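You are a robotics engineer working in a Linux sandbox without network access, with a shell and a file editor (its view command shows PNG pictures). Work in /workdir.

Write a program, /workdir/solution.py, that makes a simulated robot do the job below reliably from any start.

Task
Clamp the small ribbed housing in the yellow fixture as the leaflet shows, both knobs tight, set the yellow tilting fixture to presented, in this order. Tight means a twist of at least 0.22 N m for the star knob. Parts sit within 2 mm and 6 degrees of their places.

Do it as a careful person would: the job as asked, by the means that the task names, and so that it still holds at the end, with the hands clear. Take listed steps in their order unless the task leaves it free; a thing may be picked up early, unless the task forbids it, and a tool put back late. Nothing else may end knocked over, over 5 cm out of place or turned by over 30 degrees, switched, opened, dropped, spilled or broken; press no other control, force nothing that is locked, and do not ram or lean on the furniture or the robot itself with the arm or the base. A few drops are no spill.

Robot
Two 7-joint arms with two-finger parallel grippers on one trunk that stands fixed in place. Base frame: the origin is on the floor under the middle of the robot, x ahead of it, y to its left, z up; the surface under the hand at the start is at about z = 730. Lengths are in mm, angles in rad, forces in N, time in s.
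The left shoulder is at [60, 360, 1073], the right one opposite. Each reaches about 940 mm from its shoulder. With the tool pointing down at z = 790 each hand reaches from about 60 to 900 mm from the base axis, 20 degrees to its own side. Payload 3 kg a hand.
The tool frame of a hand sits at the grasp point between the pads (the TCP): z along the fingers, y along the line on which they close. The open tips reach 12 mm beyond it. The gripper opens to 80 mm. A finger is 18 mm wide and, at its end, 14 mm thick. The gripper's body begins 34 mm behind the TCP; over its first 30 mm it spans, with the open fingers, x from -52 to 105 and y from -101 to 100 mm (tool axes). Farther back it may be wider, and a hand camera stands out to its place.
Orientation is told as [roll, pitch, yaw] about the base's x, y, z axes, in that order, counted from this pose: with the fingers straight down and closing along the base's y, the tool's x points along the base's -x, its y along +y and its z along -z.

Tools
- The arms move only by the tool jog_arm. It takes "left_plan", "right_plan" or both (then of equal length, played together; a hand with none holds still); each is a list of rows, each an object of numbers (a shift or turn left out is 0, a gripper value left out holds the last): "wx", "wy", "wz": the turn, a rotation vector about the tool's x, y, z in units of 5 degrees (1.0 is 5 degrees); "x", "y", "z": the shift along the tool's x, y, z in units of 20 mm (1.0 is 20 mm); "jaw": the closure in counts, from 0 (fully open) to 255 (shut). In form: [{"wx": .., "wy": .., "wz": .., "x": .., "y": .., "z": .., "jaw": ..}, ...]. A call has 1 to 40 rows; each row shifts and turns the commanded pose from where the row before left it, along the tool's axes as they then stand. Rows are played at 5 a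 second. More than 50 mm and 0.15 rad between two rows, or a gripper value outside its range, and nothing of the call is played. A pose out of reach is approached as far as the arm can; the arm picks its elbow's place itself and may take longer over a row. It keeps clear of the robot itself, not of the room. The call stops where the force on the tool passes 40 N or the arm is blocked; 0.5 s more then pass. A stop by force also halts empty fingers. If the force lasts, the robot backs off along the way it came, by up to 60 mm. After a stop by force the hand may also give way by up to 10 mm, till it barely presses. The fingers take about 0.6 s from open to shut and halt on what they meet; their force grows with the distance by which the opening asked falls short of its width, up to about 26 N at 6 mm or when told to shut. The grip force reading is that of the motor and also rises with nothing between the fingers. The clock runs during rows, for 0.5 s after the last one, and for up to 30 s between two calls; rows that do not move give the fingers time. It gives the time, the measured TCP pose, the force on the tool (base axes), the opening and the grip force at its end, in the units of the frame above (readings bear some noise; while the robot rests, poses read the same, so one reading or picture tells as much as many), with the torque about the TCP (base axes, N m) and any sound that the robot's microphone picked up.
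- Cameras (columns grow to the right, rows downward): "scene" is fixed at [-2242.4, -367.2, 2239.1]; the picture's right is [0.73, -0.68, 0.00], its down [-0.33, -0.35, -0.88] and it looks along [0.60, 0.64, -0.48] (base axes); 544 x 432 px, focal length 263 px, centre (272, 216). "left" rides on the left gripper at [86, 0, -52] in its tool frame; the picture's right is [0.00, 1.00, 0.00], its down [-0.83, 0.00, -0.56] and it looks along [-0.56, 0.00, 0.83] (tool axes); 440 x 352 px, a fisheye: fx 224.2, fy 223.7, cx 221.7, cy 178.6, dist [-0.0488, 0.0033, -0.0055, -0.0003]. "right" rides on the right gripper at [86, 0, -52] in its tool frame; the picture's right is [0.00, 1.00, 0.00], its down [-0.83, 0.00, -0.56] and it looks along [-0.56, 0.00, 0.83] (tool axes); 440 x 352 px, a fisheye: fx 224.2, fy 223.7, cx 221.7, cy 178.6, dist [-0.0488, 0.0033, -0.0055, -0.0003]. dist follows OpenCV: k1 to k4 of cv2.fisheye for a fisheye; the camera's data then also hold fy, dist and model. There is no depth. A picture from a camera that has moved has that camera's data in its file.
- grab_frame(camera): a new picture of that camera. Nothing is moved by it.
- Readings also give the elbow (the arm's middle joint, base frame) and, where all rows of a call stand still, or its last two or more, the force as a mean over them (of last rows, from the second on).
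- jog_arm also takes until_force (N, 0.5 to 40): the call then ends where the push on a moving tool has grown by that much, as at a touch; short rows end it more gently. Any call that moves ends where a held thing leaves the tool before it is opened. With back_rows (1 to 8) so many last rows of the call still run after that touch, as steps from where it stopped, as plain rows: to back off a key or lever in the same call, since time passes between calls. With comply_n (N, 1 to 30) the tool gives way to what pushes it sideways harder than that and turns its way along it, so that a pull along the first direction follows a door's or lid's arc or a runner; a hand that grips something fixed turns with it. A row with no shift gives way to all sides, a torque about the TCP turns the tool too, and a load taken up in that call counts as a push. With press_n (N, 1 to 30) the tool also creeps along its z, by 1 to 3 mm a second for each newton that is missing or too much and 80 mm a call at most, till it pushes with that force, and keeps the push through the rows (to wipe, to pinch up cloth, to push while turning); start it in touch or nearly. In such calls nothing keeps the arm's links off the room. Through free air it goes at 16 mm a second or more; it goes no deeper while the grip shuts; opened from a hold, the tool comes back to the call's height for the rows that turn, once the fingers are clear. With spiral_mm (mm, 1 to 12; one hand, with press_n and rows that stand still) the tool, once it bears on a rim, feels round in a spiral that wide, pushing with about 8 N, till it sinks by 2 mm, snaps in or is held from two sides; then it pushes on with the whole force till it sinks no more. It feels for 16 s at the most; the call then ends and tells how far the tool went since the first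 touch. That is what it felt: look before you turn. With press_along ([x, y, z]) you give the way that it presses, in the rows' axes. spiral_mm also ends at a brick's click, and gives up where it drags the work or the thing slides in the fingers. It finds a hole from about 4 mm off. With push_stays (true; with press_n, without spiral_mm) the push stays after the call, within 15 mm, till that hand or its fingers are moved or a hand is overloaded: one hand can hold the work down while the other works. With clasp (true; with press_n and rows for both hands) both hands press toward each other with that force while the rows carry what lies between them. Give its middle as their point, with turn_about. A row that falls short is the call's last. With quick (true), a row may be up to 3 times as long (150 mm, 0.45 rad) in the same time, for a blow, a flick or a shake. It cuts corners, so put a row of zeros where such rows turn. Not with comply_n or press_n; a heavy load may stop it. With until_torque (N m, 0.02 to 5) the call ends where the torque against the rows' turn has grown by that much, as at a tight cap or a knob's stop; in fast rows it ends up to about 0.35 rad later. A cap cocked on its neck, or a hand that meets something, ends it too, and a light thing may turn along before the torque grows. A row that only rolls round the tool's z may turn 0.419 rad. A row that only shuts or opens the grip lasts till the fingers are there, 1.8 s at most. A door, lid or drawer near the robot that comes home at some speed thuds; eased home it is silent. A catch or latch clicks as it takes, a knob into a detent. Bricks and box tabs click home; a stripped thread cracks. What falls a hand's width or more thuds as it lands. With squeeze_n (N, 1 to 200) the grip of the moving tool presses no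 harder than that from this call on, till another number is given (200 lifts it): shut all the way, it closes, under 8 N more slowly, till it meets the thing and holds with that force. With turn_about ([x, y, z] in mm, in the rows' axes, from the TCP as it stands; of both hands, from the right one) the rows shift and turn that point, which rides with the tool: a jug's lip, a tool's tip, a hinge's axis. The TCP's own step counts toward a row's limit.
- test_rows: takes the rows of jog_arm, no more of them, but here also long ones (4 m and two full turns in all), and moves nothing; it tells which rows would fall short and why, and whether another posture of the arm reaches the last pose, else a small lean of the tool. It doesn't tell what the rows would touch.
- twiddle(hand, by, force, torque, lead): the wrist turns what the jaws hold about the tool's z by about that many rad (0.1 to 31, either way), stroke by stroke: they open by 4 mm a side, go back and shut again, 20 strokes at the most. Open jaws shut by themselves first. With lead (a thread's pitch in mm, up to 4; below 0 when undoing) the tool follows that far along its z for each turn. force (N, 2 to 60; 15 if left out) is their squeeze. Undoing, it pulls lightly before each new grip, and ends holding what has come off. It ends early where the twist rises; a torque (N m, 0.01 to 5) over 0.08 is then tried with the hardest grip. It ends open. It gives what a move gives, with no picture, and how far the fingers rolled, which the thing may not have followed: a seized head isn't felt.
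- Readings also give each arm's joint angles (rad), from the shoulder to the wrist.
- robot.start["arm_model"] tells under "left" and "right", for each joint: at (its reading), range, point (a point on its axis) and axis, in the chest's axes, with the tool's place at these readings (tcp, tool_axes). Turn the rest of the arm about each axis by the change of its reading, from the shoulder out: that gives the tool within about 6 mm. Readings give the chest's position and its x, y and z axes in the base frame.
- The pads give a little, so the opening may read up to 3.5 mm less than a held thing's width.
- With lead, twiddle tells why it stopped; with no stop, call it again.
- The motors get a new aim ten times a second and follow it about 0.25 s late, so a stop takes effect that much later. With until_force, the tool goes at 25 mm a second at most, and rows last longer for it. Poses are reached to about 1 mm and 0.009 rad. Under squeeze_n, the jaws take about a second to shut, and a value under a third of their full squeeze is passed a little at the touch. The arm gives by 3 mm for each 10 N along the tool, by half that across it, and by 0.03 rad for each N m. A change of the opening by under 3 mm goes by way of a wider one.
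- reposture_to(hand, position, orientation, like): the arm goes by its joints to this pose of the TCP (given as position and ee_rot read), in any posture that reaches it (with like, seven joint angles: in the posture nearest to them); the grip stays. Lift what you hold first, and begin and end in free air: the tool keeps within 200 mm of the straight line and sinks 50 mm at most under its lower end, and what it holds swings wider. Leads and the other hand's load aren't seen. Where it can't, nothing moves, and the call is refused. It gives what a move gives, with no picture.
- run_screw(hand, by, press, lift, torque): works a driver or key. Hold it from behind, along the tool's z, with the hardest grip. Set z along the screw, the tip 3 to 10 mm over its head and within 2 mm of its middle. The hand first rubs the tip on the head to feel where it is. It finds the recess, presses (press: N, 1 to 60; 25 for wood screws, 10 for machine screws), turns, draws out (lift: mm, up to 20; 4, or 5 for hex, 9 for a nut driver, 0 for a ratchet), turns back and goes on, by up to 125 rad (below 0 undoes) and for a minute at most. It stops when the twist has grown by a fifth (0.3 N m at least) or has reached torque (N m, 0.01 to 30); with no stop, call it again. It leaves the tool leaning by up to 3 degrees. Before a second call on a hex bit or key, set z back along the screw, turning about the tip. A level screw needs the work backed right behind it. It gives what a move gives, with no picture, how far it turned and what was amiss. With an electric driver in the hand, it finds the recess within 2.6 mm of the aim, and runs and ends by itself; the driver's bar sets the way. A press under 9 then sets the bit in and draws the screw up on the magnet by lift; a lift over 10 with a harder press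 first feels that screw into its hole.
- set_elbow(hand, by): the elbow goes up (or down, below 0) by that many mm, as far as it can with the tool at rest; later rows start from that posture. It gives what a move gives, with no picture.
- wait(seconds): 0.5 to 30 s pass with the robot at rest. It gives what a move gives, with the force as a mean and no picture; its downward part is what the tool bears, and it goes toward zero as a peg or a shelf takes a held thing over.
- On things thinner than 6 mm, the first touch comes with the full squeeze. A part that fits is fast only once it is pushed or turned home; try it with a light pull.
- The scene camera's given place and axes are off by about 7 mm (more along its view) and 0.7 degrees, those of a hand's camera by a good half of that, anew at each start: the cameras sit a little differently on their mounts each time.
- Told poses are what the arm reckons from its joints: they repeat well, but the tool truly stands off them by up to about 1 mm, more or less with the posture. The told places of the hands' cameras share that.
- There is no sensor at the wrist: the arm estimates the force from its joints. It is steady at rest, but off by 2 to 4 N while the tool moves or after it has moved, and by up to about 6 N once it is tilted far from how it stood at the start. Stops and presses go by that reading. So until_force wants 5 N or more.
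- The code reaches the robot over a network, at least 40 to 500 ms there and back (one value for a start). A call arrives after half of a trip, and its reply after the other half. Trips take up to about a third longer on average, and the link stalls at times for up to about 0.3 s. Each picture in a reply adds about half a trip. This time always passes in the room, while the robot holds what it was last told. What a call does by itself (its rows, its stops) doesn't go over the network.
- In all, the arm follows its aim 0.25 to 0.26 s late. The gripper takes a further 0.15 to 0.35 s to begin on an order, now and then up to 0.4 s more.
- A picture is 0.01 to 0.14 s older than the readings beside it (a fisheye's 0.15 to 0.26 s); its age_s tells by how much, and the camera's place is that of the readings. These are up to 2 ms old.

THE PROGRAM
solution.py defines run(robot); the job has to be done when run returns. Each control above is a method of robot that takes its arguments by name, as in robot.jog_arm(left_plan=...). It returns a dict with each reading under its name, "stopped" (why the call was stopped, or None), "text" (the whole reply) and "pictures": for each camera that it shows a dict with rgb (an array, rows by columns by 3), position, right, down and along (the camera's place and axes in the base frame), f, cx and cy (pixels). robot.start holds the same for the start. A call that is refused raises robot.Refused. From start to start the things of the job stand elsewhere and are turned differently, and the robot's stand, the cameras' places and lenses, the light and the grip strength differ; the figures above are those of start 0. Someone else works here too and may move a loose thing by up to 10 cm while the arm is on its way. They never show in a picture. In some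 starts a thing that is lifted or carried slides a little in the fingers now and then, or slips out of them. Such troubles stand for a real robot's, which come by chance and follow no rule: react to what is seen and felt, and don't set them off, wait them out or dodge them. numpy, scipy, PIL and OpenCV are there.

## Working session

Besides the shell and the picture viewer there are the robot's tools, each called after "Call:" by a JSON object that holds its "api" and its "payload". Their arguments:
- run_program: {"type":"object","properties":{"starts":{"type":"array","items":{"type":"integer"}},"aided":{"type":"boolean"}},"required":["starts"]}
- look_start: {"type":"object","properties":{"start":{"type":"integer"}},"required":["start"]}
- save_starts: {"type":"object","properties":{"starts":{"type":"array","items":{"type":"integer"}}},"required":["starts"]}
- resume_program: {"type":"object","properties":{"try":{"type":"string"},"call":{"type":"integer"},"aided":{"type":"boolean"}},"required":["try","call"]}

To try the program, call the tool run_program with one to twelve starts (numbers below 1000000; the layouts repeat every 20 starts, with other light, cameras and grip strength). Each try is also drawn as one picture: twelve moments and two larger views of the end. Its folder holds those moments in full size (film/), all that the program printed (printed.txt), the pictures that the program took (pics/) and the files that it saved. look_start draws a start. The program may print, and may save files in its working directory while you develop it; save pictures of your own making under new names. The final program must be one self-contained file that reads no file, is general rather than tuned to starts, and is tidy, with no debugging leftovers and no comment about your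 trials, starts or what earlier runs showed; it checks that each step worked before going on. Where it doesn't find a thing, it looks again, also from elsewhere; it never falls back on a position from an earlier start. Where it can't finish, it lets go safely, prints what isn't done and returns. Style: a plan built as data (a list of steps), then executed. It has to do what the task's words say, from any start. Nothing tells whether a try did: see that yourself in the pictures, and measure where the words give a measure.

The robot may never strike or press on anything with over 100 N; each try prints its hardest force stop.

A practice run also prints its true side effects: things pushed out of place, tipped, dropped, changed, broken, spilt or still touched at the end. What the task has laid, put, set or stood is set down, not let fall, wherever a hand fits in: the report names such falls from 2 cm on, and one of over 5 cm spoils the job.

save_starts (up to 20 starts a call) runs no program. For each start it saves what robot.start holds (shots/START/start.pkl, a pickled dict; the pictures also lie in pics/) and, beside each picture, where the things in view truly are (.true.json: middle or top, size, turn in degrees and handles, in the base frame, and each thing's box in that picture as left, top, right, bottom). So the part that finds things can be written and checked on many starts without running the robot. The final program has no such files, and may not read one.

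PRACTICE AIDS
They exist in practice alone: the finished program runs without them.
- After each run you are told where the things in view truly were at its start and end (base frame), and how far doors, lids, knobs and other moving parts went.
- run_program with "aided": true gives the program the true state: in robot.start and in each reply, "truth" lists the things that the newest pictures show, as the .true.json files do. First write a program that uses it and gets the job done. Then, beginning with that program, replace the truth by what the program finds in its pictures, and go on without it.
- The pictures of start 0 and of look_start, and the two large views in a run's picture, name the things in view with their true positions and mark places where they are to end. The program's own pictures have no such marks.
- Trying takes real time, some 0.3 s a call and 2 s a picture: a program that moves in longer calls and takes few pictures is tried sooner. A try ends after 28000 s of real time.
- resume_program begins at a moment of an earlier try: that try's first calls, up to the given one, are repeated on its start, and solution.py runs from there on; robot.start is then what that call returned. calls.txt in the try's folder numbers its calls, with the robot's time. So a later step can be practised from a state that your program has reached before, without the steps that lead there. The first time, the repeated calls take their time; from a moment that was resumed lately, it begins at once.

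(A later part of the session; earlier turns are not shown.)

```bash
cd /workdir/dev; ls -la . src; wc -l src/*; cat mk.sh
```

```text
.:
total 118140
drwxr-xr-x 4 agent agent      4096 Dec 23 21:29 .
drwxr-xr-x 8 agent agent      4096 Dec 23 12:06 ..
-rw-r--r-- 1 agent agent    495355 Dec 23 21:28 a.png
-rw-r--r-- 1 agent agent   1300501 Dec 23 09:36 b.png
-rw-r--r-- 1 agent agent      3156 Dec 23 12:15 ba.py
-rw-r--r-- 1 agent agent   2796818 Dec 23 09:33 c.png
-rw-r--r-- 1 agent agent      1065 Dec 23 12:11 c1.py
-rw-r--r-- 1 agent agent      1470 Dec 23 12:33 c2.py
-rw-r--r-- 1 agent agent      3055 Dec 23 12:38 c3.py
-rw-r--r-- 1 agent agent      1823 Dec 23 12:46 c4.py
-rw-r--r-- 1 agent agent      1141 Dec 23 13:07 c5.py
-rw-r--r-- 1 agent agent      2486 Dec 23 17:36 dv.py
-rw-r--r-- 1 agent agent       627 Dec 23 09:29 e1.py
-rw-r--r-- 1 agent agent      1646 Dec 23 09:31 e2.py
-rw-r--r-- 1 agent agent       848 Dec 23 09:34 e3.py
-rw-r--r-- 1 agent agent      1957 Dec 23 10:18 e4.py
-rw-r--r-- 1 agent agent       854 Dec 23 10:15 e5.py
-rw-r--r-- 1 agent agent       965 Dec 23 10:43 e6.py
-rw-r--r-- 1 agent agent       265 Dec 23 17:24 ed.py
-rw-r--r-- 1 agent agent       968 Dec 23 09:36 g1.py
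-rw-r--r-- 1 agent agent      1431 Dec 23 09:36 g2.py
-rw-r--r-- 1 agent agent       249 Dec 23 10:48 g3.py
-rw-r--r-- 1 agent agent      2508 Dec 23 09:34 geo.py
-rw-r--r-- 1 agent agent   2354798 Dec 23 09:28 grp0.png
-rw-r--r-- 1 agent agent   2329725 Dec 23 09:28 grp1.png
-rw-r--r-- 1 agent agent   2248665 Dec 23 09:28 grp2.png
-rw-r--r-- 1 agent agent   2256931 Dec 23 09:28 grp3.png
-rw-r--r-- 1 agent agent 106864136 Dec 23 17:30 held.pkl
-rw-r--r-- 1 agent agent      5243 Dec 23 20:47 hooks.py
-rw-r--r-- 1 agent agent     25375 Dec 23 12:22 layouts.pkl
-rw-r--r-- 1 agent agent       909 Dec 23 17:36 layouts.py
-rw-r--r-- 1 agent agent      3619 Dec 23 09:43 lib.py
-rwxr-xr-x 1 agent agent       101 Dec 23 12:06 mk.sh
-rw-r--r-- 1 agent agent       322 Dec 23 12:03 mods.py
-rw-r--r-- 1 agent agent       176 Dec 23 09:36 off6L.npy
-rw-r--r-- 1 agent agent      1071 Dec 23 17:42 res.py
-rw-r--r-- 1 agent agent       728 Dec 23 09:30 show.py
drwxr-xr-x 2 agent agent      4096 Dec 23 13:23 src
drwxr-xr-x 2 agent agent      4096 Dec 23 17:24 src_v1
-rw-r--r-- 1 agent agent      1634 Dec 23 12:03 t1.py
-rw-r--r-- 1 agent agent       279 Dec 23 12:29 t10.py
-rw-r--r-- 1 agent agent       788 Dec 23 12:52 t11.py
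-rw-r--r-- 1 agent agent      1694 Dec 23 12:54 t12.py
-rw-r--r-- 1 agent agent       733 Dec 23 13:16 t13.py
-rw-r--r-- 1 agent agent       829 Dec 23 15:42 t14.py
-rw-r--r-- 1 agent agent      1171 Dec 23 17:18 t15.py
-rw-r--r-- 1 agent agent       480 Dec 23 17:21 t16.py
-rw-r--r-- 1 agent agent       969 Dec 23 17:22 t17.py
-rw-r--r-- 1 agent agent      1094 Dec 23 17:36 t18.py
-rw-r--r-- 1 agent agent      1158 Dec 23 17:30 t19.py
-rw-r--r-- 1 agent agent       582 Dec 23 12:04 t2.py
-rw-r--r-- 1 agent agent       536 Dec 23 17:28 t20.py
-rw-r--r-- 1 agent agent       429 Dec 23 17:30 t21.py
-rw-r--r-- 1 agent agent      2931 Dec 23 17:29 t22.py
-rw-r--r-- 1 agent agent      2321 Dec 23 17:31 t23.py
-rw-r--r-- 1 agent agent       418 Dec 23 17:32 t24.py
-rw-r--r-- 1 agent agent       858 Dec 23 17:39 t25.py
-rw-r--r-- 1 agent agent       652 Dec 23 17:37 t26.py
-rw-r--r-- 1 agent agent       670 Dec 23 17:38 t27.py
-rw-r--r-- 1 agent agent      1940 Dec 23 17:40 t28.py
-rw-r--r-- 1 agent agent       576 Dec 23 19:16 t29.py
-rw-r--r-- 1 agent agent      1033 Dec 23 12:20 t3.py
-rw-r--r-- 1 agent agent       781 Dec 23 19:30 t30.py
-rw-r--r-- 1 agent agent       421 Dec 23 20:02 t31.py
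-rw-r--r-- 1 agent agent       576 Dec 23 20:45 t32.py
-rw-r--r-- 1 agent agent      1028 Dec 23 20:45 t33.py
-rw-r--r-- 1 agent agent      1078 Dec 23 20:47 t34.py
-rw-r--r-- 1 agent agent      1518 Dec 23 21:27 t35.py
-rw-r--r-- 1 agent agent       758 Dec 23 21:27 t36.py
-rw-r--r-- 1 agent agent      1404 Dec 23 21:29 t37.py
-rw-r--r-- 1 agent agent       822 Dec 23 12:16 t4.py
-rw-r--r-- 1 agent agent       331 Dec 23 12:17 t5.py
-rw-r--r-- 1 agent agent       469 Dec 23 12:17 t6.py
-rw-r--r-- 1 agent agent      1316 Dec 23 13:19 t7.py
-rw-r--r-- 1 agent agent      1381 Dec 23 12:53 t8.py
-rw-r--r-- 1 agent agent      2688 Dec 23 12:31 t9.py
-rw-r--r-- 1 agent agent       803 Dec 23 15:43 x1.py
-rw-r--r-- 1 agent agent       895 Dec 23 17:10 x2.py

src:
total 112
drwxr-xr-x 2 agent agent  4096 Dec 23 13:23 .
drwxr-xr-x 4 agent agent  4096 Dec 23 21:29 ..
-rw-r--r-- 1 agent agent  6939 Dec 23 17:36 10_base.py
-rw-r--r-- 1 agent agent  4660 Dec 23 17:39 20_models.py
-rw-r--r-- 1 agent agent  7842 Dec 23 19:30 25_parts.py
-rw-r--r-- 1 agent agent  7681 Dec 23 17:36 30_view.py
-rw-r--r-- 1 agent agent 12970 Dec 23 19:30 40_find.py
-rw-r--r-- 1 agent agent 13310 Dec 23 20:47 50_arm.py
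-rw-r--r-- 1 agent agent 11672 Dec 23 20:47 60_grasp.py
-rw-r--r-- 1 agent agent  3938 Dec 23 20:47 70_bench.py
-rw-r--r-- 1 agent agent 20273 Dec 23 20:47 80_job.py
-rw-r--r-- 1 agent agent  1492 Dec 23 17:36 90_plan.py
  216 src/10_base.py
  110 src/20_models.py
  144 src/25_parts.py
  143 src/30_view.py
  262 src/40_find.py
  282 src/50_arm.py
  232 src/60_grasp.py
   77 src/70_bench.py
  418 src/80_job.py
   37 src/90_plan.py
 1921 total
#!/bin/bash
cd /workdir/dev; cat src/*.py "$@" > ../solution.py; python -m py_compile ../solution.py
```

```bash
cd /workdir/dev/src; cat 10_base.py 20_models.py 25_parts.py
```

```text
"""Clamp the ribbed housing in the yellow tilting fixture, then tilt it to "presented".

The job is the list PLAN at the end of this file. Lengths are in mm and angles in
degrees; a pose is a 4x4 matrix in the base frame unless it is said otherwise.
"""
import functools
import itertools
import math
from collections import Counter, namedtuple

import cv2
import numpy as np
from scipy.spatial.transform import Rotation

TABLE = 730.0
LOOSE_HEIGHT = 48.0
UP = np.array([0.0, 0.0, 1.0])


class Trouble(Exception):
    """Something did not go as planned; the text says what."""


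class Slip(Trouble):
    """A part has left the fingers."""


def succeeds(action, *arguments):
    """Whether an action goes through; a trouble is reported."""
    try:
        action(*arguments)
    except Trouble as trouble:
        print(f"  trouble: {trouble}")
        return False
    return True


# ---------------------------------------------------------------- geometry

def frame(at=(0, 0, 0), turn=(0, 0, 0)):
    """A pose from a position and a rotation vector."""
    pose = np.eye(4)
    pose[:3, :3] = Rotation.from_rotvec(np.asarray(turn, float), degrees=True).as_matrix()
    pose[:3, 3] = at
    return pose


def flat(x, y, z, yaw=0.0):
    return frame((x, y, z), (0, 0, yaw))


def nudge(six):
    return frame(six[:3], six[3:6])


def inverse(pose):
    return np.linalg.inv(pose)


def apply(pose, points):
    return np.asarray(points, float) @ pose[:3, :3].T + pose[:3, 3]


def shifted(pose, by):
    return frame(by) @ pose


def raised(pose, height):
    return shifted(pose, height * UP)


def turn_of(pose):
    return Rotation.from_matrix(pose[:3, :3]).as_rotvec(degrees=True)


def yaw_of(pose):
    return math.degrees(math.atan2(pose[1, 0] - pose[0, 1], pose[0, 0] + pose[1, 1]))


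def lean_of(pose):
    return math.degrees(math.acos(np.clip(pose[2, 2], -1, 1)))


def apart(a, b):
    """The distance and the angle between two poses."""
    step = inverse(a) @ b
    return np.linalg.norm(step[:3, 3]), np.linalg.norm(turn_of(step))


def distance_between(a, b):
    """How far apart two poses are as seen from above."""
    return np.linalg.norm(a[:2, 3] - b[:2, 3])


def wrapped(angle, period=360.0):
    return (angle + period / 2) % period - period / 2


def unit(vectors):
    vectors = np.asarray(vectors, float)
    return vectors / np.maximum(np.linalg.norm(vectors, axis=-1, keepdims=True), 1e-9)


class Box:
    """A solid box, given by its extents in a frame; its upright edges may be rounded."""

    def __init__(self, x, y, z, corner=0.0, pose=np.eye(4)):
        self.extents, self.corner, self.pose = (x, y, z), corner, pose
        low, high = np.sort(np.array([x, y, z], float)).T
        self.half = (high - low) / 2
        self.middle = pose @ frame((low + high) / 2)
        self.into = inverse(self.middle)

    def at(self, pose):
        return Box(*self.extents, self.corner, pose @ self.pose)

    def distance(self, points):
        out = np.abs(apply(self.into, points)) - self.half
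        x, y = out[..., 0] + self.corner, out[..., 1] + self.corner
        side = np.hypot(np.maximum(x, 0), np.maximum(y, 0)) + np.minimum(np.maximum(x, y), 0)
        side, top = side - self.corner, out[..., 2]
        return (np.hypot(np.maximum(side, 0), np.maximum(top, 0))
                + np.minimum(np.maximum(side, top), 0))

    def hides(self, eye, points, grown=0.0):
        """Which points the box hides from the eye."""
        start = apply(self.into, eye)
        ray = apply(self.into, points) - start + 1e-9
        half = self.half + grown
        a, b = (-half - start) / ray, (half - start) / ray
        enter, leave = np.minimum(a, b).max(-1), np.maximum(a, b).min(-1)
        return (enter < leave) & (enter < 1) & (leave > 0)

    def balls(self, radius):
        """Rows (x, y, z, radius) of balls that fill the box."""
        radius = min(radius, self.half.min())
        axes = [np.linspace(-room, room, 1 + math.ceil(room / (0.7 * radius)))
                for room in self.half - radius]
        centres = apply(self.middle, list(itertools.product(*axes)))
        return np.c_[centres, np.full(len(centres), radius)]


def post(x, y, radius, z):
    return Box((x - radius, x + radius), (y - radius, y + radius), z, radius)


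def placed(boxes, pose):
    return [box.at(pose) for box in boxes]


def circle(x, y, radius):
    """A closed outline, counter-clockwise; reversed, an outline stands for a hole."""
    angle = np.linspace(0, 2 * np.pi, 48, endpoint=False)
    return np.c_[x + radius * np.cos(angle), y + radius * np.sin(angle)]


def oblong(x, y, corner=0.01):
    ring = circle(0, 0, corner)
    quarters = [np.roll(ring, -12 * i, 0)[:13] for i in range(4)]
    xs, ys = (x[1] - corner, x[0] + corner), (y[1] - corner, y[0] + corner)
    centres = [(xs[0], ys[0]), (xs[1], ys[0]), (xs[1], ys[1]), (xs[0], ys[1])]
    return np.vstack([quarter + centre for quarter, centre in zip(quarters, centres)])


def mirrored(upper):
    """A closed outline from its half with y > 0, listed from +x to -x."""
    upper = np.asarray(upper, float)
    return np.vstack([upper, upper[::-1] * [1, -1]])


class Edges:
    """Points on the rims of a model, with what is needed to find them in a picture.

    `cap` and `wall` are the normals of the two faces that meet in a rim. `tint` is the colour
    that the inside of an outline has more of than its outside; zero stands for any change.
    """

    def __init__(self, table):
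        self.table = table
        self.points, self.along, self.cap, self.wall, self.tint = np.split(table, 5, axis=1)

    def __add__(self, other):
        return Edges(np.vstack([self.table, other.table]))

    def __getitem__(self, which):
        return Edges(self.table[which])

    def __len__(self):
        return len(self.table)

    def at(self, pose):
        directions = [column @ pose[:3, :3].T for column in (self.along, self.cap, self.wall)]
        return Edges(np.hstack([apply(pose, self.points), *directions, self.tint]))


def rim(outline, z, cap=1, tint=(0, 0, 0), printed=False, spacing=2.0):
    """Edges along an outline: the top (cap 1) or bottom (cap -1) of a wall, or a printed line."""
    ring = np.vstack([outline, outline[:1]])
    run = np.r_[0, np.cumsum(np.linalg.norm(np.diff(ring, axis=0), axis=1))]
    count = max(12, round(run[-1] / spacing))
    where = (np.arange(count) + 0.5) * run[-1] / count

    def at(lengths):
        xy = [np.interp(lengths % run[-1], run, column) for column in ring.T]
        return np.c_[xy[0], xy[1], np.full(count, z)]

    along = unit(at(where + 0.6) - at(where - 0.6))
    wall = np.cross(along, UP) * (not printed)
    return Edges(np.c_[at(where), along, np.tile(cap * UP, (count, 1)), wall,
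                       np.tile(tint, (count, 1))])


def prism(outline, bottom, top, **look):
    return rim(outline, top, 1, **look) + rim(outline, bottom, -1, **look)


# ---------------------------------------------------------------- the hand

POINTING_DOWN = frame(turn=(0, 180, 0))
CAMERA = frame((86.3, 0, -52.5), (0, -34.25, 0)) @ frame(turn=(0, 0, 90))
IMAGE_CIRCLE = 230.0
FAINT = 0.035
FULLY_OPEN = 80.0


def fingers(width):
    """The two fingers in the tool's frame."""
    inner = width / 2
    return [box for side in (1, -1) for box in (
        Box((-9, 9), (side * inner, side * (inner + 14)), (-6, 12)),
        Box((-10, 10), (side * (inner + 3), side * (inner + 22)), (-20, -6)),
        Box((-11, 11), (side * (inner + 3), side * (inner + 27)), (-36, -20)))]


def palm():
    return [Box((-17, 17), (-102, 102), (-66, -34)), Box((-32, 32), (-102, 102), (-100, -60))]


def body_balls():
    """Balls that fill the hand without its fingers, and the wrist."""
    block = Box((-53, -24), (-16, 16), (-83, -44))
    camera = [Box((72, 107), (-16, 16), (-82, -37)), Box((20, 90), (-12, 12), (-100, -60))]
    wrist = [(0, 0, -135, 47), (-39, 39, -132, 26), (0, 0, -175, 49), (0, 0, -215, 52)]
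    return np.vstack([box.balls(16) for box in palm() + camera] + [block.balls(9), wrist])


BODY_BALLS = body_balls()


@functools.cache
def hand_balls(width):
    return np.vstack([BODY_BALLS] + [box.balls(7) for box in fingers(width)])


# ---------------------------------------------------------------- the fixture
# Its frame lies on the table under the middle of the tilting axis; y runs along that axis.

YELLOW = np.array([0.6, 0.4, -1.0])
WHITE = np.array([1.0, 1.0, 1.0]) / 3
PLATE_TOP, PAD_TOP, PIN_TOP, HEEL_TOP, STUD_TOP = 56.0, 60.0, 75.0, 104.0, 128.0
STUD_Y = 80.0
LEVER = frame((0, -153, 68))
LEVER_REST, LEVER_TRAVEL, LEVER_GRIP = 20.0, 40.0, 106.0


def lever(angle):
    """The lever's frame, z along its rod, when the plate is tilted by this angle."""
    return LEVER @ frame(turn=(0, LEVER_REST - angle, 0))


def tilted(angle):
    """Where the plate, and all that it carries, goes when it is tilted by this angle."""
    return lever(angle) @ inverse(lever(0))


def both_sides(make):
    return [box for side in (1, -1) for box in make(side)]


PLATE = Box((-52, 52), (-120, 120), (46, PLATE_TOP))
ON_PLATE = [post(0, 30, 5.5, (PAD_TOP, PIN_TOP)), post(0, -27, 8.5, (PAD_TOP, PIN_TOP)),
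            Box((38, 51), (-22.5, 22.5), (PLATE_TOP, 66))] + both_sides(lambda side: [
                post(0, side * STUD_Y, 4.5, (PLATE_TOP, STUD_TOP)),
                Box((-18, 18), (side * 98, side * 120.5), (PLATE_TOP, 112)),
                Box((-11, 22), (-8, 8), (PLATE_TOP, 77), 5, flat(35, side * 65, 0, side * 53))])
STAND = [Box((-89, 65), (-166, 166), (0, 10)), Box((-16, 16), (-166, -133), (52, 84))] + both_sides(
    lambda side: [Box((-46, 46), (side * 122, side * 135), (9, 45)),
                  Box((-28, 28), (side * 122, side * 135), (45, 91))])
WORK_ZONE = Box((-345, 330), (-385, 395), (-1, 1))
LEVER_PARTS = [post(0, 0, 6, (0, 72)), post(0, 0, 11, (71, 122))]


def plate_edges():
    bare = dict(tint=-YELLOW, spacing=2.0)
    edges = prism(oblong((-52, 52), (-120, 120)), 46.8, PLATE_TOP, tint=YELLOW, spacing=3.0)
    edges = edges[(edges.points[:, 0] < 50) | (np.abs(edges.points[:, 1]) > 88)]
    for x, y, radius in ((0, 30, 11.9), (0, -27, 14.9), (19, 0, 3.5), (-19, 0, 3.5)):
        edges += prism(circle(x, y, radius), PLATE_TOP - 0.3, PAD_TOP + 1, **bare)
    for x, y in itertools.product((38, -38), (110, -110)):
        edges += rim(circle(x, y, 3.9), PLATE_TOP + 0.7, printed=True, **bare)
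    return edges + rim(oblong((-47.8, -39.7), (-19.5, 19.5)), PLATE_TOP + 0.2, printed=True, **bare)


PLATE_EDGES = plate_edges()
LABEL_EDGES = rim(oblong((-84.2, -63.4), (-155.6, 155.6)), 10.4, printed=True, tint=WHITE, spacing=5.0)
FIXTURE_EDGES = PLATE_EDGES + LABEL_EDGES
FIXTURE_BLOCKERS = ([Box((-51, 51), (-119, 119), (48, PLATE_TOP - 1))] + ON_PLATE + STAND[1:]
                    + placed(LEVER_PARTS, lever(0)))


def fixture_boxes(pose):
    return placed([PLATE] + ON_PLATE + STAND + placed(LEVER_PARTS, lever(0)), pose)


# ---------------------------------------------------------------- the leaflets
# A leaflet stands as a tent; its frame lies under the middle of the foot of its printed face.

LEAFLET_HALF_WIDTH, LEAFLET_SLOPE = 210.0, 282.0
LEAFLET_FACE = frame(turn=(0, -70, 0))
LEAFLET_BACK = frame((188, 0, 0), (0, -110, 0))
LEAFLET_SIDES = (-LEAFLET_HALF_WIDTH, LEAFLET_HALF_WIDTH)
LEAFLET_EDGES = rim(oblong((0, LEAFLET_SLOPE), LEAFLET_SIDES), 0, printed=True, tint=WHITE, spacing=8.0)
LEAFLET = [Box((0, LEAFLET_SLOPE), LEAFLET_SIDES, (-3, 3), pose=LEAFLET_FACE),
           Box((0, LEAFLET_SLOPE), LEAFLET_SIDES, (-3, 3), pose=LEAFLET_BACK)]


# ---------------------------------------------------------------- the loose parts
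# A part's frame lies in the middle of its underside, with x along its length.

# `walls` hide some of the edges, `boxes` enclose the part, and `touches` are points on its top.
# A part that has fallen over is a kind of its own, of the same name, with a `righting`.
Kind = namedtuple("Kind", "name height period edges walls boxes grip_height grips touches look righting",
                  defaults=[None])
# The part is set down turned by a rotation vector. The jaws then go to their `opening`, and the
# hand through the (y, z) shifts of `shove`, so that a finger tips the part over.
Righting = namedtuple("Righting", "turn opening shove", defaults=[None, ()])
# The least score of a kind's outline; the ranges of its brightness and yellowness against the table.
Look = namedtuple("Look", "score shade yellow")
# A grip that is not `square` serves only to bring a part out of a tight place.
Grip = namedtuple("Grip", "x yaw width square")
Thing = namedtuple("Thing", "kind pose")


def merged(*outlines, without=()):
    """The outline round several shapes, with some others cut away."""
    canvas = np.zeros((1400, 1400), np.uint8)
    for value, shapes in ((1, outlines), (0, without)):
        for shape in shapes:
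            cv2.fillPoly(canvas, [np.round(shape * 10 + 700).astype(np.int32)], value)
    contour = max(cv2.findContours(canvas, cv2.RETR_EXTERNAL, cv2.CHAIN_APPROX_NONE)[0], key=len)
    return (contour[::-4, 0] - 700) / 10


def hull(*outlines):
    return cv2.convexHull(np.vstack(outlines).astype(np.float32))[:, 0].astype(float)


def housing():
    """Open side up; +x is the end with the big bore."""
    holes = [(x, side * y) for x, y in ((-14, 22.5), (40, 21.5)) for side in (1, -1)]
    bosses = [circle(x, y, 5.8) for x, y in holes]
    tabs = mirrored([(61, 11.7), (50, 13.6), (-50, 13.6), (-61, 11.7)])
    outside = merged(hull(circle(-30, 0, 25), circle(27, 0, 28.3)), tabs)
    inside = merged(hull(circle(-30, 0, 19), circle(27, 0, 22.5)), without=bosses)
    edges = rim(outside, 44) + rim(inside[::-1], 44)
    for x, y in holes:
        edges += rim(circle(x, y, 2.3)[::-1], 44)
    for x, bore, boss in ((27, 9, 16), (-30, 6, 13)):
        edges += rim(circle(x, 0, bore)[::-1], 11) + rim(circle(x, 0, boss), 11)
    walls = both_sides(lambda side: [Box((-45, 45), (side * 20, side * 26), (11, 43)),
                                     Box((side * 47, side * 58), (-22, 22), (11, 43))])
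    boxes = [Box((-55, 55), (-28, 28), (0, 44), 24), Box((-61, 61), (-13, 13), (30, 44))]
    grips = [Grip(0, 0, 55, True), Grip(0, 180, 55, True)]
    grips += [Grip(x, yaw, 12, False) for x in (55, -55) for yaw in (90, 270)]
    touches = [(55, 0, 44), (-55, 0, 44), (0, 23.5, 44), (0, -23.5, 44)]
    return Kind("housing", 44, 360, edges, walls, boxes, 33, grips, touches,
                Look(0.48, (0.5, 9), (-9, 0.35)))


def strap():
    edges = prism(oblong((-29.65, 29.65), (-10.9, 10.9), 4.1), 0.9, 9.1, spacing=1.5)
    edges += prism(circle(0, 0, 4.45)[::-1], 0.9, 9.1, spacing=1.5)
    walls = both_sides(lambda side: [Box((-27, 27), (side * 4.8, side * 10), (1.4, 8.6)),
                                     Box((side * 4.8, side * 28), (-9, 9), (1.4, 8.6))])
    grips = []
    for yaw in range(0, 360, 15):
        along, across, _ = apply(flat(0, 0, 0, -yaw), edges.points).T
        grips.append(Grip(0, yaw, round(2 * across[np.abs(along) < 10].max()), yaw % 180 == 0))
    touches = list(itertools.product((22, 11, -11, -22), (4, -4), [10]))
    return Kind("strap", 10, 180, edges, walls, [Box((-30, 30), (-11, 11), (0, 10), 4)], 9, grips, touches,
                Look(0.55, (0.5, 9), (0.2, 9)))


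def knob():
    angle = np.linspace(0, 2 * np.pi, 180, endpoint=False)
    radius = 16.35 - 1.77 * np.cos(6 * angle) - 0.2 * np.cos(12 * angle)
    star = np.c_[radius * np.cos(angle), radius * np.sin(angle)]
    edges = prism(star, 8.9, 21, spacing=1.2) + rim(circle(0, 0, 4.1)[::-1], 21, spacing=1.0)
    edges += rim(circle(0, 0, 8), 0, -1, spacing=1.2) + rim(circle(0, 0, 4.1)[::-1], 0, -1, spacing=1.2)
    grips = [Grip(0, yaw, 34, True) for yaw in range(0, 360, 10)]
    walls = [Box((-14.5, 14.5), (-6, 6), (9.4, 20.5), pose=flat(0, 0, 0, yaw)) for yaw in (30, 90, 150)]
    walls += [Box((-5.2, 5.2), (-5.2, 5.2), (0.5, 10))]
    touches = [(*point, 21) for point in circle(0, 0, 10)[::4]]
    return Kind("knob", 21, 60, edges, walls, [post(0, 0, 17.5, (0, 21))], 17, grips, touches,
                Look(0.47, (0, 0.85), (-9, 0.3)))


HOUSING, STRAP, KNOB = housing(), strap(), knob()
STOCK = {HOUSING.name: 1, STRAP.name: 2, KNOB.name: 2}


def radius_of(kind):
    return np.linalg.norm(kind.edges.points[:, :2], axis=1).max()


def resting(kind, turn):
    """A part's pose when it is turned and then lowered on to the table, its grip over the origin."""
    x, y, _ = apply(turn, (0, 0, kind.grip_height))
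    return frame((-x, -y, -apply(turn, kind.edges.points)[:, 2].min())) @ turn


def fallen(kind, turn, period, grip_height, grips, touches, righting):
    pose = resting(kind, turn)
    edges = kind.edges.at(pose)
    return Kind(kind.name, edges.points[:, 2].max(), period, edges, placed(kind.walls, pose),
                placed(kind.boxes, pose), grip_height, grips, apply(pose, touches), kind.look, righting)


def fallen_kinds():
    """The other ways in which each part can come to rest."""
    def across(width, yaws=(0, 180)):
        return [Grip(0, yaw, width, True) for yaw in yaws]

    underside = rim(hull(circle(-30, 0, 25), circle(27, 0, 28.3)), 0, -1)
    underside += rim(circle(27, 0, 9)[::-1], 0, -1) + rim(circle(-30, 0, 6)[::-1], 0, -1)
    case = HOUSING._replace(edges=HOUSING.edges + underside, grip_height=22, walls=[
        *HOUSING.walls, Box((-45, 45), (-20, 20), (1, 10))])
    kinds = [fallen(case, frame(turn=(90, 0, 0)) @ flat(0, 0, 0, yaw + side * 3.3), 360, 47, across(44),
                    [(x, side * 26.6, 22) for x in (-20, 0, 20)], Righting((-42, 0, 0), 60, [(45, 0)]))
             for side, yaw in ((1, 0), (-1, 180))]
    kinds.append(fallen(STRAP._replace(grip_height=5), frame(turn=(90, 0, 0)), 180, 15, across(10),
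                        [(x, 11, 5) for x in (-20, -10, 10, 20)], Righting((0, 0, 0), 80, [(35, 8), (42, 12), (52, 12)])))
    for yaw in range(0, 60, 15):
        rolled, top = flat(0, 0, 0, yaw), KNOB.touches
        side = apply(inverse(rolled), [(-15.5, y, 15) for y in (-4, 0, 4)])
        kinds.append(fallen(KNOB, frame(turn=(0, 41, 0)) @ rolled, 360, 17, across(34), top, Righting((0, -41, 0))))
        kinds.append(fallen(KNOB, frame(turn=(0, 90, 0)) @ rolled, 360, 17, across(34), side, Righting((0, -70, 0))))
    under = [(*point, 8.9) for point in circle(0, 0, 12)[4::8]]
    return kinds + [fallen(KNOB, POINTING_DOWN, 60, 9, across(34, range(0, 360, 60)), under, Righting((0, -74, 0)))]


KINDS = [HOUSING, STRAP, KNOB, *fallen_kinds()]

# A seat is a part's place in the fixture's frame. `turns` are the yaws that the part may have
# there; `lead` is how far above it the part first meets its pin or stud.
Seat = namedtuple("Seat", "name kind place turns lead")
KNOB_TIGHT, KNOB_STARTED, THREAD_PITCH = HEEL_TOP + STRAP.height, STUD_TOP - 7, 1.25
ON_PINS = Seat("the housing", HOUSING, (0, 0, PAD_TOP), (-90,), PIN_TOP - PAD_TOP)
LEFT_STRAP, RIGHT_STRAP = (
    Seat(f"the {side} strap", STRAP, (0, y, HEEL_TOP), (-90, 90), STUD_TOP - HEEL_TOP)
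    for side, y in (("left", STUD_Y), ("right", -STUD_Y)))
LEFT_KNOB, RIGHT_KNOB = (
    Seat(f"the {side} knob", KNOB, (0, y, KNOB_STARTED), range(0, 360, 15), STUD_TOP - KNOB_STARTED)
    for side, y in (("left", STUD_Y), ("right", -STUD_Y)))


def boxes_of(things):
    return [box for thing in things for box in placed(thing.kind.boxes, thing.pose)]
```

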